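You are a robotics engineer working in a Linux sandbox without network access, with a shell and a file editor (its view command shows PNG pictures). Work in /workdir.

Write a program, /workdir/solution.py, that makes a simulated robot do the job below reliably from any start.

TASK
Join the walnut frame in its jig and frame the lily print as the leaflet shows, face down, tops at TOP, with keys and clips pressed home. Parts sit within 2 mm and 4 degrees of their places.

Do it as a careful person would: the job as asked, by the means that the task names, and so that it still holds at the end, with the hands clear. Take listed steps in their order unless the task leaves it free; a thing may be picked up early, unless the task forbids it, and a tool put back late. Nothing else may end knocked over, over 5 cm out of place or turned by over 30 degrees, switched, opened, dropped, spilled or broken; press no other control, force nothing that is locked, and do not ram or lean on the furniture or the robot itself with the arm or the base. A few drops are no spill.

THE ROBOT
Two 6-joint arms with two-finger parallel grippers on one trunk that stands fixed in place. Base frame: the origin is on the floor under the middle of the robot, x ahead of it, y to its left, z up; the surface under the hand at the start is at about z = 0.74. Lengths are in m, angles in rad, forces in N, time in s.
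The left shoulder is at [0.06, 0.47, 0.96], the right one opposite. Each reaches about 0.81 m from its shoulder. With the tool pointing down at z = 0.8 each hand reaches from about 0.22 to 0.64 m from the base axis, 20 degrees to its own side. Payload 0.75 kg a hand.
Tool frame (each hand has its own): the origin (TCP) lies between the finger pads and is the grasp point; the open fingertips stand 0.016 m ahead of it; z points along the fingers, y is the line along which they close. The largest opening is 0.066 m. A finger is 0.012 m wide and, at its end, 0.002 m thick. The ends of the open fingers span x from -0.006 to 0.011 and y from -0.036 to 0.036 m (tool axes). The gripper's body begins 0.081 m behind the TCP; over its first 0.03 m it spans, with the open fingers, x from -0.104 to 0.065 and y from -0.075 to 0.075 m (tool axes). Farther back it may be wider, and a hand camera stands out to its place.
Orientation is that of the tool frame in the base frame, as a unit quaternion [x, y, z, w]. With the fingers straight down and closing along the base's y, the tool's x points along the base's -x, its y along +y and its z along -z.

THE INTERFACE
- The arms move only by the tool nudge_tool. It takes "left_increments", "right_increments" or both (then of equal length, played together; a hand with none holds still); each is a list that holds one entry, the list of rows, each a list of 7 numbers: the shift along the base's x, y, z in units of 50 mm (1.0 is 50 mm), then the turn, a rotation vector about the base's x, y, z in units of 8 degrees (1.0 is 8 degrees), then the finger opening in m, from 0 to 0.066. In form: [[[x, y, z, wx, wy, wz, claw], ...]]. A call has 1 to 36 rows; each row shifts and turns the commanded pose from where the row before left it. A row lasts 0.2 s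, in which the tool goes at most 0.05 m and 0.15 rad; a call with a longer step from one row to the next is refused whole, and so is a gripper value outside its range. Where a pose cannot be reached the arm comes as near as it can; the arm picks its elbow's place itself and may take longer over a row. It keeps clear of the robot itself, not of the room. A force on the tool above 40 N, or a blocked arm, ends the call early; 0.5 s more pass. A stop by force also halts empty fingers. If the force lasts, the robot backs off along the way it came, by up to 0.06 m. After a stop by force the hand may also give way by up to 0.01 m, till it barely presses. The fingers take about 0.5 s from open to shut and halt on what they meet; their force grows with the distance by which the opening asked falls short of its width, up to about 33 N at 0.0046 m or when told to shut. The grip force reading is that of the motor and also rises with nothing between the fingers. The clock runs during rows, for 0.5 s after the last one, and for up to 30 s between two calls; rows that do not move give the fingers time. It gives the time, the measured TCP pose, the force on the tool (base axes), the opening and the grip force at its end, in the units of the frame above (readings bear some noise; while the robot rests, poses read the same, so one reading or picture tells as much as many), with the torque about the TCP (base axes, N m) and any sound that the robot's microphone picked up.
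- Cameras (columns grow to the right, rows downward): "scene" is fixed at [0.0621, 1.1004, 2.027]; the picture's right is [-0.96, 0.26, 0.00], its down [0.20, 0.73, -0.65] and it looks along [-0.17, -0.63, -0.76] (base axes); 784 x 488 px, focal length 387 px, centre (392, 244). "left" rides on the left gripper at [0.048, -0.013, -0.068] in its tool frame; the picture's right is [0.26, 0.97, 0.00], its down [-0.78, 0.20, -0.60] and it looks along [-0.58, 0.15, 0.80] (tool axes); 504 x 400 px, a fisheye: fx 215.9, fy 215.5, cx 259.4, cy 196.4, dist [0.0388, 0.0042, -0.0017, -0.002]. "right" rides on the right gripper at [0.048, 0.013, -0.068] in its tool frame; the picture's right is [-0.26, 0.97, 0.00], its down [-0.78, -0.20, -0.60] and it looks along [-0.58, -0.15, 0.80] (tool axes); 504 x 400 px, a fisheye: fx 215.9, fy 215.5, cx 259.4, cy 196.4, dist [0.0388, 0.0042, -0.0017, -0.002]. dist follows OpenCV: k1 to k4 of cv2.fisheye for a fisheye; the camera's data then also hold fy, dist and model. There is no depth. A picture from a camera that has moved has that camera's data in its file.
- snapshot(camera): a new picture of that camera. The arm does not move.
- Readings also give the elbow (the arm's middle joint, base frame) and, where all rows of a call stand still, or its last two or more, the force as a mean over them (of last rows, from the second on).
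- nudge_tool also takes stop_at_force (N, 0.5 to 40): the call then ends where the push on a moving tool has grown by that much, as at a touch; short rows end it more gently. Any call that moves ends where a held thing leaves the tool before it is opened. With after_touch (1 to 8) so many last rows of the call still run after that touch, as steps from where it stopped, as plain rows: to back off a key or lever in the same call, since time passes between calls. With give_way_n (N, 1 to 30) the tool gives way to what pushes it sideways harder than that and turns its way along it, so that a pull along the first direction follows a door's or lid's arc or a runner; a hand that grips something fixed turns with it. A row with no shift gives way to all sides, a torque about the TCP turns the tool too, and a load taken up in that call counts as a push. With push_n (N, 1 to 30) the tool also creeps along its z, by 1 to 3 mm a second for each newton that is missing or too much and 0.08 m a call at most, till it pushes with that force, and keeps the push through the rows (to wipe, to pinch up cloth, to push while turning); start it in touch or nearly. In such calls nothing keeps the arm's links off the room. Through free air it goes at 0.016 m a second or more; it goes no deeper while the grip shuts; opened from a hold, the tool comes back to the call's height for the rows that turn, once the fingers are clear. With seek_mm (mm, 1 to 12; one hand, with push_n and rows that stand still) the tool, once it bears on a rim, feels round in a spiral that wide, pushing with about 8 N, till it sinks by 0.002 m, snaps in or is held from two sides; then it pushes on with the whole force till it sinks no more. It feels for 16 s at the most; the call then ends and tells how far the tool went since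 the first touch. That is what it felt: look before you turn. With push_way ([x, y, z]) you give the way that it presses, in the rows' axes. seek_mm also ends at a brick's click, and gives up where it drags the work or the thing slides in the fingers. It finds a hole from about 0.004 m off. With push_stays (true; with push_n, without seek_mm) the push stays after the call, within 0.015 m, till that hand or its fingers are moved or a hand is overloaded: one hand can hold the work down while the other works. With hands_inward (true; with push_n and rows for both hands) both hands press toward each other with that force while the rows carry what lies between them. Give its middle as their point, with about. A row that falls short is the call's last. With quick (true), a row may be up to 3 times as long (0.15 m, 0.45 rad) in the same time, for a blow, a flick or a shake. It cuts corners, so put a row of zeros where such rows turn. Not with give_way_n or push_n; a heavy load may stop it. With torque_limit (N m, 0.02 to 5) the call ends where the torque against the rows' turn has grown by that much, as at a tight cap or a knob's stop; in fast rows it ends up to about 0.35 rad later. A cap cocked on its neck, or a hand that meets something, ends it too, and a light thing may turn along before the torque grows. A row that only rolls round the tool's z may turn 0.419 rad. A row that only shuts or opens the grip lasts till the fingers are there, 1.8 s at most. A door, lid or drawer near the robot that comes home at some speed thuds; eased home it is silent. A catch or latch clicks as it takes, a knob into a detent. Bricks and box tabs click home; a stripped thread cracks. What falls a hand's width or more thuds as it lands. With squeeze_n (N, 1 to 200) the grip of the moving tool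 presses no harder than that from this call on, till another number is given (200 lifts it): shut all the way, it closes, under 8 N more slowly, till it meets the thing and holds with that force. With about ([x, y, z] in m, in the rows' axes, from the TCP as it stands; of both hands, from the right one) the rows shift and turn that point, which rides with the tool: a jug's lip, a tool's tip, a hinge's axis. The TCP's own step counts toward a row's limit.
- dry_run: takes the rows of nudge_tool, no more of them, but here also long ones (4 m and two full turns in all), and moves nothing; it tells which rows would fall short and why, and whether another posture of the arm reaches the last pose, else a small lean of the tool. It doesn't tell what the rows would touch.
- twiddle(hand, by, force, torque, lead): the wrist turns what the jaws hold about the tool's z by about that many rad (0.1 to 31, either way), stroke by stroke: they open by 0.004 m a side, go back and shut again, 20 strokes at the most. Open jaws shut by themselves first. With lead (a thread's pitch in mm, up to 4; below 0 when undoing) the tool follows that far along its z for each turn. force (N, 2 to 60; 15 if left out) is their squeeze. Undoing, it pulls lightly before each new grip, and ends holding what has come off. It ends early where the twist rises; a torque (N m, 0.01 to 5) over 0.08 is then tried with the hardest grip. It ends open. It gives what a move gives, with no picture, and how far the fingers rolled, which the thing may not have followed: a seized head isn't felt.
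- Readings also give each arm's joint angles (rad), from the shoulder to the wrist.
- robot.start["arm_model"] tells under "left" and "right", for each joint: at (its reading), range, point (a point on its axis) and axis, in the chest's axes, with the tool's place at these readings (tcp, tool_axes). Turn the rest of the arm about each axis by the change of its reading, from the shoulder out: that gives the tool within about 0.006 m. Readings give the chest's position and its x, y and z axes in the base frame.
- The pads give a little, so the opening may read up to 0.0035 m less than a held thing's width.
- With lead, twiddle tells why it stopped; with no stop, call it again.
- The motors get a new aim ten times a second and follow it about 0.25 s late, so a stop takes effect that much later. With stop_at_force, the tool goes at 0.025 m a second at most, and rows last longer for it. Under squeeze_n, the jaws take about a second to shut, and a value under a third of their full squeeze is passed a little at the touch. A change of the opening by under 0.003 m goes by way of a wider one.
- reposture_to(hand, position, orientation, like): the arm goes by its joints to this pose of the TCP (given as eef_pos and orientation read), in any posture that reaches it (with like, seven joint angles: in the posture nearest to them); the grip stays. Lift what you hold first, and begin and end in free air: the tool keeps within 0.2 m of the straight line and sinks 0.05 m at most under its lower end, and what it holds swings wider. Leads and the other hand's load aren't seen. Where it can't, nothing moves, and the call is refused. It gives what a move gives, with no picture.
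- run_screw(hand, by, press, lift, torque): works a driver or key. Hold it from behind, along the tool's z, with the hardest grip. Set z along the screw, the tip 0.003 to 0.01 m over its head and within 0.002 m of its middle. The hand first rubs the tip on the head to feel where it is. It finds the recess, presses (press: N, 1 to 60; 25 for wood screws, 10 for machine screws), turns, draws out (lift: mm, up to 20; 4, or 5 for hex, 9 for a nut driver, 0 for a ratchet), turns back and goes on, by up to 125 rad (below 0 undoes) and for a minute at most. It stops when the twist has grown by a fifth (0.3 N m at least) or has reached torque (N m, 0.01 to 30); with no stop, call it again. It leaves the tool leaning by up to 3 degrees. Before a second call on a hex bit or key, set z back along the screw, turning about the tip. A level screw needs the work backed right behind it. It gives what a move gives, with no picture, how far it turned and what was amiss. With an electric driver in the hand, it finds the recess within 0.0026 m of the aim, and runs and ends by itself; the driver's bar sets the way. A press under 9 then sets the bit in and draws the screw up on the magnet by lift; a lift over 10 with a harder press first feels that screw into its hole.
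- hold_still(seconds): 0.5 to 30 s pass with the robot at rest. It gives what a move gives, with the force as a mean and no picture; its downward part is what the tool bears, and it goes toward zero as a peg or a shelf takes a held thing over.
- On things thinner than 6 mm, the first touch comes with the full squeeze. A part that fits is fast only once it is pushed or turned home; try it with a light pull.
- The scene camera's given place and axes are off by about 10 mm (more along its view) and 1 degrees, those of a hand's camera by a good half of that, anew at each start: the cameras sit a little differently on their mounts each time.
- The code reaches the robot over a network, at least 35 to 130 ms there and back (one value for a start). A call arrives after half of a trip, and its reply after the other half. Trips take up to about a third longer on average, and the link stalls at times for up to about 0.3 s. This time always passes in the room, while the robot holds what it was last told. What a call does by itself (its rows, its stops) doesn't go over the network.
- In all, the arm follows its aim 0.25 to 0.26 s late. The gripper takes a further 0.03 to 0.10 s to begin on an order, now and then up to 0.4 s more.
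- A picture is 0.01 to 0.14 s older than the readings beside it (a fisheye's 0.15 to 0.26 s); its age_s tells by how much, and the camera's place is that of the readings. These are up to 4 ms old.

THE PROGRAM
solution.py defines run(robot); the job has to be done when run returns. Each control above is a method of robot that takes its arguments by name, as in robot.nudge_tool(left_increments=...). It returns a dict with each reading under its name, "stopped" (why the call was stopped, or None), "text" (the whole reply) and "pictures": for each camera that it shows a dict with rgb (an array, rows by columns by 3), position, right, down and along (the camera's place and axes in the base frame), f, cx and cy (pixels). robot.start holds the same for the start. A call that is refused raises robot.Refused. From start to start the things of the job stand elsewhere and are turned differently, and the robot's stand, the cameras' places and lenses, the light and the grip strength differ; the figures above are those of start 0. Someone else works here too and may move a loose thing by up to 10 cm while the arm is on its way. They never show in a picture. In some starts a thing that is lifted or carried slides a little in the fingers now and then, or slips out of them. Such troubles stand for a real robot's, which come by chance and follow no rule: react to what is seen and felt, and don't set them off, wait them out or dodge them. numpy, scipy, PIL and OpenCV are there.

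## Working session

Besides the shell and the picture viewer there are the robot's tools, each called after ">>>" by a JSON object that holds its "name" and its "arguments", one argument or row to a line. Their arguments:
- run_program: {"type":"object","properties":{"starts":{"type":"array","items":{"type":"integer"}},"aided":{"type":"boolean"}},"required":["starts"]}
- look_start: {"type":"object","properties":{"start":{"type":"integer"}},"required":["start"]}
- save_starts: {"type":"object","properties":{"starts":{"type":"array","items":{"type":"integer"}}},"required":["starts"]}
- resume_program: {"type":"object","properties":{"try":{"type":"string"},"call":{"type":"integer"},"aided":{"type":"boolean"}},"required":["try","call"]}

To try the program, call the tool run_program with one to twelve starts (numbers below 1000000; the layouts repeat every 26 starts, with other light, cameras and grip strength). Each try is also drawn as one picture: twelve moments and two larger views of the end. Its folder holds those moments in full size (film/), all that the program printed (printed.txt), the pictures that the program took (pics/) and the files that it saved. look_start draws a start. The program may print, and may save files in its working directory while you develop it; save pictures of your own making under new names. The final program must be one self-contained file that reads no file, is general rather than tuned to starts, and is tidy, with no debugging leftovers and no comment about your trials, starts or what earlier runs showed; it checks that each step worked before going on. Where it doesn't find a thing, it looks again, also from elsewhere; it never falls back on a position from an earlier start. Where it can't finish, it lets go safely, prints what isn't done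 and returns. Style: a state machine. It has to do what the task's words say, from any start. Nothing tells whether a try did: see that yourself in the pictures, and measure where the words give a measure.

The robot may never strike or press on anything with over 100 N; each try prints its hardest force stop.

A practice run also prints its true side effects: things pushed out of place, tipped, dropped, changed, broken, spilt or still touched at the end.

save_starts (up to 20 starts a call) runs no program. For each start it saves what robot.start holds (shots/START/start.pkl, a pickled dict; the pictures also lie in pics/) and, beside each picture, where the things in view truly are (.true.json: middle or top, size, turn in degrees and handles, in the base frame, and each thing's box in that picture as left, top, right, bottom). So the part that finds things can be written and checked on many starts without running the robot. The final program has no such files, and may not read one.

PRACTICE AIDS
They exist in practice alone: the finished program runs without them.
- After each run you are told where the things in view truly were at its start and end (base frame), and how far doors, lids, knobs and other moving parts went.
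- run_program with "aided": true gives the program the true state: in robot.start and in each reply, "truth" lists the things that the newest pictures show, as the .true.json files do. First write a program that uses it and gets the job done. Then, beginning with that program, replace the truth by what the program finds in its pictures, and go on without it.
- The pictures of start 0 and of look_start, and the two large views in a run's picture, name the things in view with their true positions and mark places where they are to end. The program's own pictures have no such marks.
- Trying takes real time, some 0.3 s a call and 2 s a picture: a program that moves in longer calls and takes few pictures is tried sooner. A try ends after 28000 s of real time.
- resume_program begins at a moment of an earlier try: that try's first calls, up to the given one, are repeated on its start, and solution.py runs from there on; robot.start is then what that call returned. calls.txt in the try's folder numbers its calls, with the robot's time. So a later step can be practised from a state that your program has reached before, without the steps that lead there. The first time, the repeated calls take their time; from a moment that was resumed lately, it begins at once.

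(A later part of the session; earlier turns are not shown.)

```bash
cd /workdir; ls; wc -l src/*.py; cat src/h_job.py
```

```text
__pycache__
bak_src_031
bak_src_033
bak_src_036
cal.pkl
cal2.pkl
cal3.pkl
clipposes.pkl
ed.py
exp
fitfing.py
keyposes.pkl
lay.py
lay2.py
lay3.py
m1.txt
m2.txt
m3.txt
mk.sh
mock.py
mounts.pkl
off.py
p1.py
p10.py
p11.py
p12.py
p2.py
p3.py
p4.py
p5.py
p6.py
p7.py
p8.py
p9.py
pics
runs
sf.py
shapefit.py
sheet.py
shots
sm.py
solution.py
src
start0
t1.py
t10.py
t11.py
t12.py
t13.py
t14.py
t15.py
t16.py
t17.py
t18.py
t19.py
t2.py
t20.py
t21.py
t22.py
t23.py
t24.py
t25.py
t26.py
t27.py
t28.py
t29.py
t3.py
t30.py
t31.py
t32.py
t33.py
t34.py
t35.py
t36.py
t37.py
t38.py
t39.py
t4.py
t40.py
t41.py
t42.py
t43.py
t44.py
t45.py
t46.py
t47.py
t48.py
t49.py
t5.py
t50.py
t51.py
t52.py
t53.py
t54.py
t55.py
t6.py
t60.py
t61.py
t62.py
t63.py
t64.py
t65.py
t66.py
t67.py
t68.py
t69.py
t7.py
t70.py
t71.py
t72.py
t73.py
t74.py
t75.py
t76.py
t77.py
t78.py
t79.py
t8.py
t80.py
t81.py
t82.py
t83.py
t84.py
t85.py
t86.py
t9.py
tools.py
tr.py
v
   165 src/a_kin.py
   215 src/b_shape.py
   347 src/c_vision.py
   284 src/d_arm.py
   196 src/e_plan.py
   225 src/f_find.py
   370 src/g_bench.py
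   456 src/h_job.py
   170 src/i_run.py
  2428 total


# ----------------------------------------------------------------- the job

SEATS = RAIL_SEATS + KEY_SEATS + SHEET_SEATS + CLIP_SEATS
PLUG_DEPTH = 7 * MM    # to which the fingers put a key or clip into its hole
STAND_ANGLE = 55       # at which they stand a sheet in the frame


def far_edge(shape):
    return np.array([shape.high[0], 0, shape.low[2]])


# The poses, in the frame of its seat, in which the fingers let go of a part.
RELEASES = {
    RAIL: [pose(0.7 * MM * Z)],
    KEY: [flat(0, 0, 16 * MM - PLUG_DEPTH, spin) for spin in (0, 180)],
    CLIP: [pose()],
    **{shape: [shifted(turned_about(pose(), far_edge(shape), turn(Y, STAND_ANGLE)), -5.5 * MM * X)] for shape in SHEETS},
}

# The ways in which a part can rest on a level surface, each with the number of turns that set it upright.
RESTS = {
    RAIL: [(turn(X, 0), 0), (turn(X, 90), 1), (turn(X, -90), 1)],
    KEY: [(turn(X, 0), 0), (turn(X, 90), 1), (turn(X, -90), 1), (turn(X, 180), 2), (turn(Y, 90), 2), (turn(Y, -90), 2)],
    CLIP: [(turn(Y, 17), 0), (turn(X, 100), 1), (turn(X, -100), 1), (turn(X, 180), 2)],
}


class Job(Bench):
    """The handling of the parts."""

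    def __init__(self, robot):
        super().__init__(robot)
        self.snapped, self.board_drawn, self.dead_ends = {}, False, 0

    def seat_targets(self, shape):
        seats = [seat for seat in SEATS if seat.shape is shape and seat not in self.fitted]
        return [Target(self.place_of(seat) @ release, seat, release, 0)
                for seat in (seats[:1] if shape is RAIL else seats) for release in RELEASES[shape]]

    def rest_targets(self, part, turns_left):
        """Poses on the jig, and for a rail also on its board, in which a part can be set down for a new hold.

        A rail that lies on its side is stood on an edge, from which it tips onto its face."""
        floor = self.jig.pose @ pose(Z * (40 if SHEET_SEATS[-1] in self.fitted else 23.3) * MM)
        others = [body for body in self.frame(SHEET_SEATS) + self.loose if body is not part]
        spots = [(floor, 0, 0)]
        if part.shape is not RAIL:
            spots += [(floor, x, y) for x, y in arc(0, 0, 0.035, (90, 180, 270))]
        elif TRAY in self.boards:
            spots += product([self.boards[TRAY].pose @ pose(Z * TRAY.high[2])], (0, -0.05), (0.08, 0.04, 0, -0.04, -0.08))
        local, side = pose(), np.sign(part.pose[2, 1])
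        if part.shape is RAIL and abs(part.pose[2, 1]) > 0.8 and not turns_left:
            local = turned_about(local, -side * RAIL.high[1] * Y, turn(X, 42 * side))
        for (R, turns), (floor, x, y), degrees in product(RESTS[part.shape], spots, range(0, 360, 15)):
            if turns == turns_left:
                T = pose(rotation=turn(Z, degrees) @ R) @ pose(-part.shape.middle)
                T = floor @ shifted(T, (x, y, -apply(T, part.shape.vertices)[:, 2].min()))
                if all(separation(part.shape, T, *body, 0.015) >= 0.015 for body in others):
                    yield Target(T @ local, None, local, 5 * np.hypot(x, y))

    def aim_of(self, target):
        """Where a target is by the latest look."""
        return self.place_of(target.seat) @ target.local if target.seat else target.pose

    def plan(self, part):
        """The next move for a part: to its seat, or else to a rest from which it is nearer to that; None if there is none."""
        shape, obstacles, hole = part.shape, self.things(part), self.seat_holding(part)
        seats = [target for target in self.seat_targets(shape) if hole in (None, target.seat)]

        def holds(body, turns_left):
            grasps = [grasp for grasp in FITTING_GRASPS[shape] + TURNING_GRASPS[shape] if shape is RAIL
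                      or any(R[2] @ grasp.tool[:3, 2] < -0.5 for R, count in RESTS[shape] if count == turns_left)]
            return list(pickups(self.arms, body, grasps, obstacles))

        def to_seat(body):
            return next(moves(list(pickups(self.arms, body, FITTING_GRASPS[shape], obstacles)), seats, obstacles), None)

        def onward_cost(body, turns_left):
            move = to_seat(body)
            if move or not turns_left:
                return move.cost if move else np.inf
            easiest = min((move.cost for move in holds(body, turns_left - 1)), default=np.inf)
            return easiest + (10 * turns_left if turns_left < turns else 100)

        lying = part if shape in SHEETS else self.grounded(part)
        direct = to_seat(lying)
        if shape in SHEETS or hole or (direct and direct.cost < (8 if shape is RAIL else 5.5)):
            return direct
        turns = max(RESTS[shape], key=lambda rest: rest[0][2] @ part.pose[2, :3])[1]
        options = [direct] if direct else []
        for turns_left in range(turns + 1):
            tried = []
            for move in islice(moves(holds(lying, turns_left), list(self.rest_targets(part, turns_left)), obstacles), 400):
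                if len(tried) < 12 and not any(gap(move.target.pose, T)[1] < 20 for T in tried):
                    tried.append(move.target.pose)
                    rested = Body(shape, move.target.pose @ inv(move.target.local))
                    # A clip that is stood up by its ends is apt to topple.
                    risk = 4 * (shape is CLIP and not turns_left and abs(move.grasp.tool[0, 1]) > 0.9)
                    options.append(move._replace(cost=0.5 * move.cost + 2 + risk + onward_cost(rested, turns_left)))
            if any(move.cost < 9 for move in options):
                break
        return min((move for move in options if move.cost < np.inf), key=lambda move: move.cost, default=None)

    def rake(self, arm, part):
        """Draws a part that offers no hold into the open, with the fingertips on it."""
        obstacles = self.things(part)

        def room(by):
            return sum(max(separation(part.shape, shifted(part.pose, share * by + 3 * MM * Z), *body, 0.15), 0) ** 0.25
                       for share in (0.5, 1) for body in obstacles)

        by = max((np.array([x, y, 0]) for x, y in arc(0, 0, 0.03, range(0, 360, 30))), key=room)
        corners = apply(part.pose, part.shape.vertices)
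        top = corners[corners[:, 2] > corners[:, 2].max() - 0.1 * part.shape.radius - MM].mean(axis=0)
        self.touch(arm, top, 2.5)
        arm.drag(by)
        arm.rise(0.03)
        part.pose = shifted(part.pose, 0.7 * by)

    @staticmethod
    def close_on(part, move):
        """Takes the open fingers the last way to a part and shuts them on it."""
        arm, width, T = move.arm, move.grasp.width, part.pose @ move.approach
        near = backed(T, 0.014 if 4 * MM < width < 20 * MM else 0.02)
        arm.line(near)
        arm.settle(near, (move.opening - width) / 5, 4 * MM)
        arm.line(T, speed=0.03)
        if (T - arm.tool)[:3, 3] @ T[:3, 2] > 6 * MM:
            arm.line(backed(arm.tool, 0.03))
            raise Setback("the fingers have met something on their way to a part")
        arm.settle(T, 0.7 * MM + width / 30, 1.2 * MM)
        arm.set_opening(0)
        if not max(width - 4 * MM, 0.3 * MM) < arm.width < width + 2 * MM:
            arm.set_opening(move.opening)
            arm.line(backed(T, 0.03))
            raise Setback("the fingers did not close on a part as expected")

    def grip(self, part, move):
        """Takes hold of a part, after a last look at whether it still lies there."""
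        arm, grasp = move.arm, move.grasp
        arm.opening = move.opening
        self.go(arm, backed(part.pose @ move.approach, 0.03))
        if part.shape in SHEETS:
            self.track_sheets([arm.look()])
        else:
            views = [arm.look()]
            fit = despite_glare(lambda: refit(part.shape, part.pose, views, spread(1, 0.6, 0.5, 1.5), good=0.4),
                                part.shape, views, part.middle, 0.55)
            if fit.score < 0.3 or gap(fit.pose, part.pose)[0] > 6 * MM:
                raise Setback("a part has been moved")
            part.pose = fit.pose
        self.close_on(part, move)
        self.loose.remove(part)
        # The pads centre the part between them and turn its faces flat against theirs.
        held = inv(arm.tool) @ part.pose
        point = apply(held, apply(grasp.tool, TIP))
        held = turned_about(held, point, rot(np.cross(held[:3, :3] @ grasp.tool[:3, 1], Y)))
        self.loads[arm] = Body(part.shape, shifted(held, -point[1] * Y))

    def let_go(self, arm):
        """Opens the fingers and draws them back."""
        arm.set_opening(min(arm.width + 0.01, WIDE_OPEN))
        arm.line(shifted(backed(arm.tool, 0.015), 0.015 * Z))

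    def leave(self, arm, tipping=pose()):
        """Leaves the load lying loose where it is."""
        load, self.loads[arm] = self.loads[arm], None
        self.loose.insert(0, Body(load.shape, arm.tool @ load.pose @ tipping))
        self.let_go(arm)

    def lookout(self, arm, target, height):
        """A tool pose with the load over its target, drawn aside so far that it hides no hole from the camera."""
        load = self.loads[arm]
        T = shifted(self.aim_of(target) @ inv(load.pose), height * Z)
        if target.seat and load.shape in SOCKETS:
            hole = apply(self.place_of(target.seat), SOCKETS[load.shape].vertices)
            for _ in range(8):
                eye = apply(T, arm.mount[:3, 3])
                if any(shape.hides(apply(inv(at), eye), apply(inv(at), hole), 2 * MM).any()
                       for shape, at in hand_at(T, arm.width, load) if shape is not PALM):
                    T = shifted(T, -6 * MM * unit(T[:3, 0] * (1, 1, 0)))
        return T

    def hover(self, arm, target, *heights):
        """Brings the load over a target and measures both; gives the tool pose that puts it there."""
        views = []
        for height in heights:
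            T = self.lookout(arm, target, height)
            if gap(arm.tool, T)[0] < 0.06 and gap(arm.tool, T)[1] < 25 and arm.straight([arm.tool, T]):
                arm.line(T)
            else:
                self.go(arm, T)
            views.append(arm.look())
            self.check_hold(arm)
            if target.seat:
                self.track_load(arm, views[-1])
                self.track_jig(views)
            else:
                with suppress(Setback):    # some of the holds for turning a part hide it
                    self.track_load(arm, views[-1])
        if target.seat in KEY_SEATS + CLIP_SEATS:
            self.track_socket(views[-1], target.seat)
        T = self.aim_of(target) @ inv(self.loads[arm].pose)
        if clearance(shifted(T, 2.5 * MM * Z), arm.width, self.things(), limit=MM) < 0 or not arm.straight([arm.tool, T]):
            raise Setback("a part has slid too far in the fingers")
        return T

    def misfit(self, arm, target):
        """The held part's pose in the frame of its target, by a new look."""
        self.track_load(arm, arm.look())
        return inv(self.aim_of(target)) @ arm.tool @ self.loads[arm].pose

    def set_down(self, arm, target):
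        T = self.hover(arm, target, 0.04)
        arm.line(T, speed=0.03)
        arm.settle(T, 3 * MM, MM)
        self.leave(arm, inv(target.local))

    def lower_rail(self, arm, target):
        """Comes down outside the neighbours' mitres, closes up to them over the fences and sinks between these."""
        along = across = 0
        for _ in range(4):
            T = self.hover(arm, target, 0.08, 0.035)
            for out, up in ((5, 19), (0.5, 18), (0.3, 0)):
                stop = shifted(T, self.place_of(target.seat)[:3, :3] @ (along, across - out, up) * MM)
                arm.line(stop, speed=0.03)
                if arm.tool[2, 3] < stop[2, 3] + 5 * MM:
                    arm.settle(stop, (0.7 + 0.3 * out) * MM)
            ends = apply(self.misfit(arm, target), [(-0.1, 0, 0), (0.1, 0, 0)])[:, 2]
            if ends.max() < 6 * MM:
                return
            along += np.clip((ends[0] - ends[1]) / (3 * MM), -1.7, 1.7)
            across += 1.5 if ends.min() > 9.5 * MM else -1.5 if ends.min() > 4 * MM else 0
            arm.rise(0.04)
        raise Setback("a rail does not sink into the jig")

    def seat_rail(self, arm, target):
        """Lays a rail into the jig; the first one also serves to draw the jig within good reach."""
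        self.lower_rail(arm, target)
        nearest = max(0.42, self.edge + 0.12, self.home[0, 3] - 0.1)    # so far the jig stays clear of the bench's edge
        pull = np.minimum((nearest, -0.045, np.inf) - self.jig.pose[:3, 3], 0)
        if any(separation(JIG, shifted(self.jig.pose, pull), *body, 4 * MM) < 4 * MM for body in self.things(self.jig)):
            pull[1] = 0
        if not self.fitted and norm(pull) > 0.015:
            arm.drag(MM * Z + pull)
            self.jig.pose = shifted(self.jig.pose, pull)
            arm.line(shifted(arm.tool, 2 * MM * X), shifted(arm.tool, 2 * MM * X + 0.04 * Z))
            self.lower_rail(arm, target)
        self.note_fitted(target.seat, arm)
        self.let_go(arm)

    def plug(self, arm, target):
        """Sets a key or clip into its hole, feeling round for it if need be."""
        load = self.loads[arm]
        for radius, first in ((1.1 * MM, 0), (1.3 * MM, 60), (2.2 * MM, 30)):
            T = self.hover(arm, target, 0.027)
            T = shifted(T, -T[:3, 2] * (1.5, 1.5, 0) * MM)    # leaning fingers slide ahead as they press
            above, snaps = shifted(T, (PLUG_DEPTH + 2 * MM) * Z), arm.snaps
            arm.line(shifted(above, 5 * MM * Z), above, speed=0.03)
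            arm.settle(above, 0.7 * MM, point=apply(load.pose, Z * load.shape.low[2]))
            if arm.feel_in(T, [(0, 0)] + arc(0, 0, radius, range(first, 360, 120 if radius < 2 * MM else 60)), 3.4 * MM):
                break
            arm.rise(0.01)
        else:
            raise Setback("a part does not find its hole")
        self.note_fitted(target.seat, arm)
        if arm.snaps == snaps:
            arm.push(*((shifted(arm.tool, -0.01 * Z), 12) if load.shape is CLIP else (shifted(arm.tool, -2 * MM * Z), 4)))
        self.snapped[target.seat] = arm.snaps > snaps
        arm.relax()
        self.let_go(arm)

    def straighten(self, arm, seat):
        """Turns the gripped clip in its hole till its tongue points inward."""
        clip = arm.tool @ self.loads[arm].pose
        self.note_fitted(seat, arm)
        turns = np.linspace(0, heading(inv(clip) @ self.place_of(seat)), 7)
        arm.line(*[turned_about(arm.tool, clip[:3, 3], turn(Z, degrees)) for degrees in turns[1:]], speed=0.03)
        self.let_go(arm)

    def stand_sheet(self, arm, target):
        """Stands a sheet on its far edge in the frame: one corner first, which then slides up to its rail."""
        load, watcher = self.loads[arm], self.other(arm)
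        watcher.opening = WIDE_OPEN
        self.views(watcher, apply(self.jig.pose, (0.04, -0.02, 0.04)), [(0.27, 35, 55, -20)])
        watcher.play([watcher.aim])
        empty = watcher.look()
        self.track_jig([empty])
        seat = self.place_of(target.seat)
        ahead, aside = seat[:3, 0], seat[:3, 1] * arm.side
        corner = apply(seat, far_edge(load.shape)) + load.shape.high[1] * aside
        standing = shifted(self.aim_of(target), -MM * Z)
        canted = shifted(turned_about(standing, corner, turn(np.cross(Z, aside), 4)), Z * (TABLE + 0.036 - corner[2]))

        def holding(T, by):
            return shifted(T, by * MM) @ inv(load.pose)

        arm.reset_aim()
        if not self.travel(arm, holding(canted, 35 * Z)):
            raise Setback("the %s arm finds no way" % arm.hand)
        self.watch_sheet(arm, empty)
        arm.line(holding(canted, 13 * Z - 4 * aside), speed=0.03)
        self.watch_sheet(arm, empty)
        arm.line(holding(canted, -4 * aside), speed=0.03)
        arm.line(holding(canted, 4 * aside), holding(standing, 4 * aside), speed=0.02)
        arm.line(holding(standing, 5 * ahead), speed=0.02)

    def lay_sheet(self, arm, target):
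        """Lets a standing sheet down on the lower finger, and slips that out from under it."""
        self.stand_sheet(arm, target)
        shape, seat, T = self.loads[arm].shape, self.place_of(target.seat), arm.tool
        self.note_fitted(target.seat, arm)
        arm.set_opening(0.05)
        fingertip = TIP - np.sign(T[2, 1]) * 0.025 * Y
        steep = pose(rotation=tool_axes(seat[:3, :3] @ (0.28, -0.36 * arm.side, -0.9), T[:3, 1]))
        stops = []
        for share in np.linspace(0, 1, 7):
            R = between(T, steep, share)[:3, :3]
            leaning = turned_about(pose(), far_edge(shape), turn(Y, 10 + (STAND_ANGLE - 22) * (1 - share)))
            stops.append(pose(apply(seat @ leaning, far_edge(shape) * (-1, 1, 1)) - R @ (fingertip - 0.015 * Z), R))
        low = shifted(stops[-1], Z * (TABLE + 0.046 - apply(stops[-1], fingertip)[2]))
        arm.line(*stops[:-1], low, speed=0.05)
        arm.line(shifted(low, -0.018 * seat[:3, 0]), speed=0.008)
        arm.rise(0.04)

    def touch(self, arm, point, force):
        """Presses the shut fingertips on what lies at about a point; gives the height at which they meet it."""
        def stance(lean):
            R = viewpoint(arm, point, 0, lean, 0, 90)[:3, :3]
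            return pose(point - R @ TIP + Z * 1.8 * MM * np.sin(np.radians(lean)), R)

        T = min(map(stance, range(0, 50, 5)), key=lambda T: effort(arm, shifted(T, 0.02 * Z)))
        above = shifted(T, 0.016 * Z)
        if arm.opening or gap(arm.tool, above)[0] > 0.2:
            arm.opening = 0
            self.go(arm, shifted(above, 0.015 * Z))
        arm.line(shifted(arm.tool, Z * max(above[2, 3] - arm.tool[2, 3], 0)), above, speed=0.1)
        arm.push(shifted(T, -0.012 * Z), force, stride=5 * MM)
        return arm.tool[2, 3] - T[2, 3]

    def bed_sheet(self, seat):
        """Feels whether a sheet lies flat in the frame, and slides it toward its low side till it does."""
        arm, corners = self.right, np.array([(-1, 1, 0), (1, -1, 0), (1, 1, 0), (-1, -1, 0)])
        for attempt in range(8):
            T = self.place_of(seat)
            heights = []
            for corner in corners:
                heights.append(self.touch(arm, apply(T, 0.055 * corner + Z * seat.shape.high[2]), 3))
                if len(heights) == 2 and max(heights) < 2 * MM:
                    return arm.rise(0.03)
            slope = np.array(heights) @ corners
            downhill = unit(-slope if norm(slope) > 2.5 * MM else corners[(attempt + 1) % 4])
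            self.touch(arm, apply(T, 0.035 * downhill + Z * seat.shape.high[2]), 2.5)
            arm.drag(T[:3, :3] @ downhill * 0.008)
            arm.rise(0.03)
        raise Setback("a sheet does not sink into the frame")

    def press_home(self, arm, seat):
        """Presses on a key or clip in its hole till it snaps in; tells whether it has, or else lies as low as it should."""
        snaps = arm.snaps
        for aside in (0, 4 * MM, -4 * MM):
            proud = self.touch(arm, apply(self.place_of(seat), (aside, 0, seat.shape.high[2])), 16)
            self.snapped[seat] = arm.snaps > snaps
            if self.snapped[seat] or abs(proud) > 4 * MM:
                break
        arm.rise(0.03)
        return -4 * MM < proud < (4 if self.snapped[seat] else 1) * MM

    def secure(self, seat):
        """Makes sure of a part that has been put in; one that is not right counts as loose again."""
        if seat.shape in SHEETS:
            return self.bed_sheet(seat)
        arm = self.fitters[seat]
        arm.opening = WIDE_OPEN
        check = {RAIL: self.check_rail, KEY: self.check_key, CLIP: self.check_clip}[seat.shape]
        if not (check(arm, seat) and (seat.shape is RAIL or self.snapped.get(seat) or self.press_home(arm, seat))):
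            self.loose.insert(0, Body(seat.shape, self.jig.pose @ self.fitted.pop(seat)))
            raise Setback("a part is not home")

    def draw_board(self):
        """Draws the sheet board a little nearer by the ribs of an empty slot, with all that is on it."""
        arm, board = self.left, self.boards[BOARD]
        move = min(pickups([arm], board, RIB_GRASPS, self.things(board)), key=lambda move: move.cost, default=None)
        if not move:
            raise Setback("there is no way to take hold of the sheet board")
        arm.opening = move.opening
        self.go(arm, backed(board.pose @ move.approach, 0.04))
        self.close_on(board, move)
        start, self.board_drawn = arm.tool, True
        arm.drag(-0.04 * X)
        for body in [board] + [body for body in self.loose if separation(*body, *board, 4 * MM) < 4 * MM]:
            body.pose = shifted(body.pose, (arm.tool - start)[:3, 3] * (1, 1, 0))
        arm.relax()
        arm.set_opening(move.opening)
        arm.rise(0.04)

    def push_jig_back(self):
        """Pushes the jig toward where it stood, with the open fingers on its near edge."""
        arm, jig = self.right, self.jig.pose
        R = jig[:3, :3] @ DOWN
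        touching = pose(apply(jig, (JIG.low[0] - 0.008, 0, 6 * MM)) - R @ TIP, R)
        self.go(arm, shifted(touching, 0.06 * Z - 0.014 * X))
        arm.line(shifted(touching, -0.014 * X))
        arm.push(shifted(touching, X * (self.home - jig)[0, 3]), 20, X, stride=8 * MM)
        self.jig.pose = shifted(jig, X * max((arm.tool - touching)[0, 3], 0))
        arm.line(shifted(arm.tool, -0.008 * X), shifted(arm.tool, 0.07 * Z - 0.008 * X))

    def make_way(self, arm, part):
        """A part that offers no hold is measured once more, then doubted and sought anew, then raked free."""
        self.dead_ends += 1
        if part.shape not in SHEETS and self.dead_ends % 3 == 2:
            self.forget(part)
        elif part.shape not in SHEETS and self.dead_ends % 3 == 0:
            self.rake(arm, part)

    def fetch(self, part):
        """Measures a loose part, picks it up and gives its target; one that is found standing in its hole stays there."""
        arm = self.nearer_arm(part.middle)
        for _ in range(2):
            arm.opening = WIDE_OPEN
            self.study(arm, part)
            seat = self.seat_holding(part)
            if seat and (seat in self.fitted or not self.askew(part, seat)):
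                self.loose.remove(part)
                return self.note_fitted(seat, arm)
            move = self.plan(part)
            if not move:
                self.make_way(arm, part)
                raise Setback("there is no way to take hold of a part")
            if move.arm is arm:
                break
            arm = move.arm
        self.grip(part, move)
        if seat:
            return self.straighten(arm, seat)
        arm.rise(0.04)
        return move.target

    def new_target(self, arm, seats):
        """Where the part can go as it sits in the fingers now: to one of the seats, or else to a rest on the jig."""
        load = self.loads[arm]
        hold = Move(0, arm, Grasp(inv(load.pose), arm.width, 0), None, None, None)
        choices = [seats] + [list(self.rest_targets(load, turns)) for turns in range(3)]
        return next((move.target for targets in choices for move in moves([hold], targets, self.things())), None)

    def put_down(self, arm):
        """Lowers the load onto whatever is under it, and lets go."""
        T = arm.tool
        while (clearance(shifted(T, -0.01 * Z), arm.width, self.things(), self.loads[arm]) > 0
               and arm.straight([T, shifted(T, -0.01 * Z)])):
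            T = shifted(T, -0.004 * Z)
        arm.line(T)
        arm.push(shifted(T, -0.02 * Z), 2)
        self.leave(arm)
```

```bash
cd /workdir; cat src/e_plan.py src/i_run.py
```

```text
# ---------------------------------------------------------------- planning

DOWN = np.diag([-1.0, 1.0, -1.0])


def separation(a, A, b, B, limit):
    """About how far two shapes at poses A and B are apart, up to a limit."""
    if norm(apply(A, a.middle) - apply(B, b.middle)) > a.radius + b.radius + limit:
        return limit
    T = inv(B) @ A
    corners = apply(T, a.vertices)
    if (corners.min(axis=0) > b.high + limit).any() or (corners.max(axis=0) < b.low - limit).any():
        return limit
    return min(b.distance(apply(T, a.skin), limit), a.distance(apply(inv(T), b.skin), limit))


def hand_at(T, opening, load):
    """The bodies that make up a hand with its load."""
    fingers = [Body(FINGERS[side], T @ pose(Y * side * opening / 2)) for side in (1, -1)]
    return fingers + [Body(PALM, T)] + ([Body(load.shape, T @ load.pose)] if load else [])


def clearance(T, opening, obstacles, load=None, limit=0.02):
    """The room that a hand at pose T, with its load, has to the bench and the obstacles."""
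    room = limit
    for shape, at in hand_at(T, opening, load):
        margin = 6 * MM * (shape is PALM)
        room = min(room, apply(at, shape.vertices)[:, 2].min() - TABLE - margin)
        for other in obstacles:
            if room < 0:
                return room
            room = min(room, separation(shape, at, *other, room + margin) - margin)
    return room


def forearm_room(arm, joints, obstacles):
    """The room that an arm has to the obstacles between its elbow and its wrist, up to 5 mm."""
    forearm = np.linspace(*arm.model.frames(joints)[1][2:4], 12)
    return min(other.shape.distance(apply(inv(other.pose), forearm), 0.05) for other in obstacles) - 0.045


def viewpoint(arm, target, distance, lean, swing=0, roll=0):
    """The tool pose that shows the target just beside the fingertips.

    The tool leans away from the shoulder, is swung about the target and rolled about itself (degrees)."""
    out = target - arm.model.shoulder
    R = turn(Z, np.degrees(np.arctan2(out[1], out[0])) + swing) @ turn(Y, -lean) @ DOWN @ turn(Z, roll)
    return pose(target - R @ (arm.mount[:3, 3] + distance * unit((-0.2, 0, 1))), R)


def raised(arm, T, height):
    """Joint angles for the pose lifted to a height, drawn toward the shoulder as far as need be."""
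    inward = unit((arm.model.shoulder - T[:3, 3]) * (1, 1, 0))
    for share, back in product((1, 0.6), (0, 0.03, 0.06, 0.1, 0.15)):
        q = arm.joints_for(shifted(T, Z * share * max(height - T[2, 3], 0) + back * inward))
        if q is not None:
            return q
    return arm.joints


def routes(arm, goal):
    """Lists of joint angles to pass through on the way to the goal, the simplest first."""
    start = arm.tool
    top = max(start[2, 3], goal[2, 3])
    yield []
    for lift in (0, 0.04, 0.09, 0.15, 0.22):
        yield [raised(arm, T, top + lift) for T in (start, goal)]
    chance = np.random.default_rng(0)
    for number in range(80):
        height = chance.uniform(top, max(top, TABLE + 0.4))
        ends = [raised(arm, shifted(T, -T[:3, 2] * chance.uniform(0, 0.1) - T[:3, 3] * chance.uniform(0, (0.1, 0.2, 0))), height)
                for T in (start, goal)]
        if number % 2:
            ends = [q + chance.normal((0, -0.2, 0, 0, 0, 0), (0.1, 0.1, 0.1, 0.05, 0.05, 0))
                    for q in (arm.joints, arm.joints_for(goal))]
        middle = np.mean(ends, axis=0) + chance.normal((0, -0.3, 0.3, 0, 0, 0), (0.2, 0.15, 0.15, 0.2, 0.15, 0))
        if all(arm.joints_for(arm.tool_at(q)) is not None for q in (middle, *ends)):
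            yield [ends[0], middle, ends[1]]


def route(arm, goal, obstacles, load=None):
    """A dense, rounded path of joint angles to the goal that keeps clear of the obstacles."""
    end, start = arm.joints_for(goal), arm.tool
    if end is None or forearm_room(arm, end, obstacles) < -0.01:
        return None
    tightest = min(forearm_room(arm, q, obstacles) for q in (arm.joints, end)) - 5 * MM
    opening = max(arm.opening, arm.width)
    ends = [(T, clearance(T, opening, obstacles, load)) for T in (start, goal)]

    def free(q):
        T = arm.tool_at(q)
        needed = min([0.016] + [room + 0.25 * gap(T, at)[0] for at, room in ends]) - 2 * MM
        return (clearance(T, opening, obstacles, load, max(needed, 0) + MM) >= needed
                and forearm_room(arm, q, obstacles) > tightest)

    for stops in routes(arm, goal):
        stops = [arm.joints, *stops, end]
        path = np.vstack([np.linspace(a, b, int(norm((b - a) * (0.55, 0.55, 0.3, 0.25, 0.25, 0.1)) / 0.008) + 2)
                          for a, b in zip(stops, stops[1:])])
        for _ in range(8):
            path[1:-1] = (path[:-2] + path[1:-1] + path[2:]) / 3
        if all(free(q) for first in (4, 0, 2, 6) for q in path[first:-1:8]):
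            return path
    return None


Grasp = namedtuple("Grasp", "tool width cost")                         # the tool's pose in the part's frame
Move = namedtuple("Move", "cost arm grasp approach opening target")    # approach: that pose before the fingers shut


def pinches(closing, width, tilts, tip, straight=-Z, cost=0):
    """Grasps that close along one of a part's axes; tip gives the fingertips' place (mm) for the tool's axes."""
    turns = [turn(closing, tilt) @ tool_axes(straight, sign * closing) for sign in (1, -1) for tilt in tilts]
    return [Grasp(pose(np.multiply(tip(R), MM) - R @ TIP, R), width * MM, cost) for R in turns]


def tip_above(height, x=0.0, y=0.0):
    """Puts the fingertips' lowest corner at a height."""
    return lambda R: (x, y, height + 4.85 * abs(R[2, 0]))


FITTING_GRASPS = {
    **{shape: pinches(Z, 2 * shape.high[2] / MM, range(-50, 51, 10), lambda R: (-62, 0, 0), X) for shape in SHEETS},
    RAIL: (pinches(Y, 34, range(-42, 43, 6), tip_above(7.8))
           + pinches(Y, 27, range(-24, 25, 6), tip_above(17, 0, -3.5), cost=4)),
    KEY: pinches(X, 18, range(-42, 43, 6), tip_above(-0.5)) + pinches(X, 18, range(-18, 19, 6), tip_above(3.7), cost=1),
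    CLIP: (pinches(Y, 7.4, range(-42, 43, 6), tip_above(4.6, 0.8))
           + pinches(X, 13.1, range(-42, 43, 6), tip_above(3.8, 0.8), cost=0.8)
           + pinches(X, 13.1, (-58, -54, -50, 50, 54, 58), lambda R: (0.8, -R[1, 2], 7), cost=1.8)),
}
TURNING_GRASPS = {
    RAIL: (pinches(Z, 24, range(-24, 25, 6), lambda R: (0, 2 + 4.85 * abs(R[1, 0]), 12), straight=-Y)
           + pinches(Z, 24, range(-24, 25, 6), lambda R: (0, -7 - 4.85 * abs(R[1, 0]), 12), straight=Y)),
    KEY: (pinches(X, 18, range(0, 360, 9), lambda R: -R[:, 2])
          + pinches(Y, 12, range(-18, 19, 6), tip_above(-5), cost=2)
          + pinches(Z, 16, range(0, 360, 9), lambda R: R[:, 2], straight=X)),
    CLIP: (pinches(X, 30.7, range(90, 271, 9), lambda R: (8.45, 0, 1) + 3 * R[:, 2])
           + pinches(Z, 2.1, (70, 80, 90, 100, -70, -80, -90, -100), lambda R: (16, 0, 1) + R[:, 2], straight=-X, cost=2)),
}
RIB_GRASPS = [grasp for slot, y in product(SLOTS[:2], (0, -20, 20, -40, 40))
              for grasp in pinches(X, 24.2, range(-30, 31, 10), tip_above(20, slot, y), cost=abs(y) / 80)]


def backed(T, distance):
    return shifted(T, -distance * T[:3, 2])


def effort(arm, T):
    """How awkward it is to work at a pose: infinite out of reach."""
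    strain = arm.strain(T) if T[2, 2] < -0.45 else np.inf
    return strain + strain ** 4 / 4 + (angle(T[:3, 2], -Z) / 40) ** 2


def best_opening(T, width, plays, obstacles):
    """The most room that the fingers can have as they come at a part and shut, and the opening that gives it."""
    room, opening = -1, 0
    for play in plays:
        if room < play:
            here = min(clearance(backed(T, back), width + 2 * play, obstacles, limit=play) for back in (0, 0.015))
            room, opening = max((room, opening), (round(here, 4), width + 2 * play))
    return min(room, clearance(T, width, obstacles, limit=8 * MM)) if room > 0 else room, opening


def pickups(arms, part, grasps, obstacles):
    """The ways to take hold of a part, as moves that lack a target.

    Where reach or room is short the fingers meet the part askew, and it aligns itself as they shut."""
    sheet, leaning = part.shape in SHEETS, part.shape is RAIL and 8 < angle(part.pose[:3, 2], Z) < 60
    skews = (0, 4, -4, 8, -8, 11, -11, 14, -14) if sheet else (0, 8, -8, 14, -14) if leaning else (0,)
    for arm, grasp in product(arms, grasps):
        approaches = [(turned_about(grasp.tool, apply(grasp.tool, TIP), turn(grasp.tool[:3, 0], skew)), grasp.cost + (skew / 6) ** 2)
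                      for skew in skews]
        for cost, approach in sorted(((effort(arm, part.pose @ at) + extra, at) for at, extra in approaches
                                      if part.pose[2, :3] @ at[:3, 2] < -0.45
                                      and arm.strain(shifted(part.pose @ at, 0.04 * Z)) < 1.7), key=lambda pair: pair[0]):
            T = part.pose @ approach
            if (cost < np.inf and forearm_room(arm, arm.joints_for(T), obstacles) > 0
                    and arm.straight([backed(T, 0.035), T, shifted(T, 0.04 * Z)])):
                room, opening = best_opening(T, grasp.width, np.array([16, 12] if sheet else [8, 5, 3, 2]) * MM, obstacles)
                if room > 0.3 * MM:
                    yield Move(cost + 2 * MM / room, arm, grasp, approach, opening, None)
                    break


def moves(pickups, targets, obstacles):
    """The ways to bring a part to one of the targets, the easiest first."""
    options = [move._replace(cost=move.cost + target.cost + 1.5 * effort(move.arm, target.pose @ move.grasp.tool), target=target)
               for move in pickups for target in targets]
    for move in sorted((move for move in options if move.cost < np.inf), key=lambda move: move.cost):
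        T = move.target.pose @ move.grasp.tool
        if (clearance(T, move.grasp.width + 6 * MM, obstacles, limit=MM) > 0.3 * MM
                and move.arm.straight([shifted(T, 0.05 * Z), T, backed(T, 0.03)])
                and forearm_room(move.arm, move.arm.joints_for(T), obstacles) > 0):
            yield move


# ------------------------------------------------------- the state machine

State = Enum("State", "CALIBRATE SURVEY CHOOSE SEARCH DRAW_BOARD PICK PLACE SECURE RETURN_JIG FINISH RECOVER GIVE_UP DONE")
PART_NAMES = {RAIL: "rail", KEY: "key", PANE: "pane", PRINT: "print", BACK: "back", CLIP: "clip"}
PATIENCE = 24    # setbacks and new holds that one part may cost


class Framer:
    """Works through the leaflet's steps. Each state is a method that returns the next state."""

    def __init__(self, robot, job):
        self.troubles, self.job = (Setback, robot.Refused), job
        self.calibrated, self.secured = [], []
        self.part = self.target = self.reason = None
        self.attempts = self.searches = self.placings = self.pushes = 0

    def run(self, state=State.CALIBRATE):
        while state is not State.DONE:
            try:
                state = getattr(self, state.name.lower())()
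            except self.troubles as trouble:
                self.reason, self.attempts = trouble, self.attempts + 1
                state = State.RECOVER if self.attempts < PATIENCE else State.GIVE_UP

    def wanted(self):
        return next((seat.shape for seat in SEATS if seat not in self.job.fitted), None)

    def carrier(self):
        return next((arm for arm, load in self.job.loads.items() if load), None)

    def calibrate(self):
        for arm in self.job.arms:
            arm.reset_aim()
        for arm in self.job.arms:
            if arm not in self.calibrated:
                self.job.calibrate(arm)
                self.calibrated.append(arm)
        return State.SURVEY

    def survey(self):
        job = self.job
        job.loose = []
        job.note_parts(RAIL, job.survey_right())
        views = job.survey_left()
        for shape in (KEY, CLIP):
            job.note_parts(shape, views)
        job.unexplored = []
        return State.CHOOSE

    def choose(self):
        if self.job.unexplored:
            return State.CALIBRATE
        if any(seat not in self.secured for seat in self.job.fitted):
            return State.SECURE
        if not self.wanted():
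            return State.RETURN_JIG
        self.part = next((body for body in self.job.loose if body.shape is self.wanted()), None)
        if not self.part or self.job.lost:
            return State.SEARCH
        far = self.part.shape is BACK and self.part.middle[0] > 0.645
        return State.DRAW_BOARD if far and not self.job.board_drawn and self.attempts < 3 else State.PICK

    def draw_board(self):
        self.job.left.opening = WIDE_OPEN
        self.job.study(self.job.left, self.part)
        self.job.draw_board()
        return State.CHOOSE

    def search(self):
        """Looks for a missing part: where it was lost, then all over the bench."""
        job, shape = self.job, self.wanted()
        surveys = [job.survey_left, lambda: job.survey_spot(job.jig.middle), job.survey_right]
        spot = job.lost.pop() if job.lost else None
        if shape in SHEETS:
            job.survey_left()
        elif spot is not None:
            job.note_parts(shape, job.survey_spot(spot))
        else:
            self.searches += 1
            job.note_parts(shape, surveys[(-self.searches if shape is RAIL else self.searches - 1) % 3]())
        if not any(body.shape is shape for body in job.loose):
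            raise Setback("a %s is not to be found" % PART_NAMES[shape])
        return State.CHOOSE

    def pick(self):
        job = self.job
        # Should this part make trouble, the others get their turn first.
        job.loose.sort(key=lambda body: body is self.part)
        self.target, self.placings = None, 0
        self.target = job.fetch(self.part)
        return State.PLACE if self.target else State.CHOOSE

    def place(self):
        job, arm, shape = self.job, self.carrier(), self.part.shape
        self.placings += 1
        if shape in SHEETS:
            self.target = job.seat_targets(shape)[0]
        elif self.placings > 4:
            self.target = None
        elif self.placings > 1 or not self.target:
            self.target = job.new_target(arm, job.seat_targets(shape) if self.placings < 3 else [])
        if not self.target:
            job.put_down(arm)
        elif not self.target.seat:
            job.set_down(arm, self.target)
            self.attempts += 1
        else:
            (job.seat_rail if shape is RAIL else job.lay_sheet if shape in SHEETS else job.plug)(arm, self.target)
        return State.CHOOSE if self.attempts < PATIENCE else State.GIVE_UP

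    def secure(self):
        seat = next(seat for seat in self.job.fitted if seat not in self.secured)
        self.job.secure(seat)
        self.secured.append(seat)
        self.attempts = self.searches = self.job.sidestep[:] = 0
        return State.CHOOSE

    def return_jig(self):
        job = self.job
        job.right.opening = WIDE_OPEN
        job.find_jig_again()
        if job.home[0, 3] - job.jig.pose[0, 3] > 0.012 + 0.005 * self.pushes:
            if self.pushes < 3:
                self.pushes += 1
                job.push_jig_back()
                return State.RETURN_JIG
            print("Not done: the jig does not go back to its place.")
        return State.FINISH

    def finish(self):
        for arm in self.job.arms:
            self.job.park(arm)
        return State.DONE

    def recover(self):
        """Gets the hands into free air and notes what they have lost; the next looks are from elsewhere."""
        job = self.job
        job.sidestep[:] = 9 * np.cos(2.4 * self.attempts), 24 * np.sin(2.4 * self.attempts)
        for arm in job.arms:
            if not job.loads[arm] and not arm.opening and arm.width > MM:
                arm.set_opening(min(arm.width + 0.01, WIDE_OPEN))
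            arm.reset_aim()
            job.check_hold(arm)
            if clearance(arm.tool, arm.width, job.things(), job.loads[arm]) < 0.012:
                arm.rise(0.03)
        if self.carrier():
            return State.PLACE
        if "jig" in str(self.reason) and not job.unexplored:
            job.find_jig_again()
        return State.CHOOSE

    def give_up(self):
        job = self.job
        steps = [partial(job.put_down, arm) for arm in job.arms if job.loads[arm]]
        steps += [self.return_jig] if job.fitted else []
        for step in steps + [partial(job.park, arm) for arm in job.arms]:
            try:
                step()
            except self.troubles as trouble:
                print("While clearing up: %s." % trouble)
        missing = Counter(PART_NAMES[seat.shape] for seat in SEATS if seat not in self.secured)
        undone = ", ".join("%s x %d" % item for item in missing.items()) or "clearing up"
        print("Gave up: %s. Not done: %s." % (self.reason, undone))
        return State.DONE


def run(robot):
    Framer(robot, Job(robot)).run()
```

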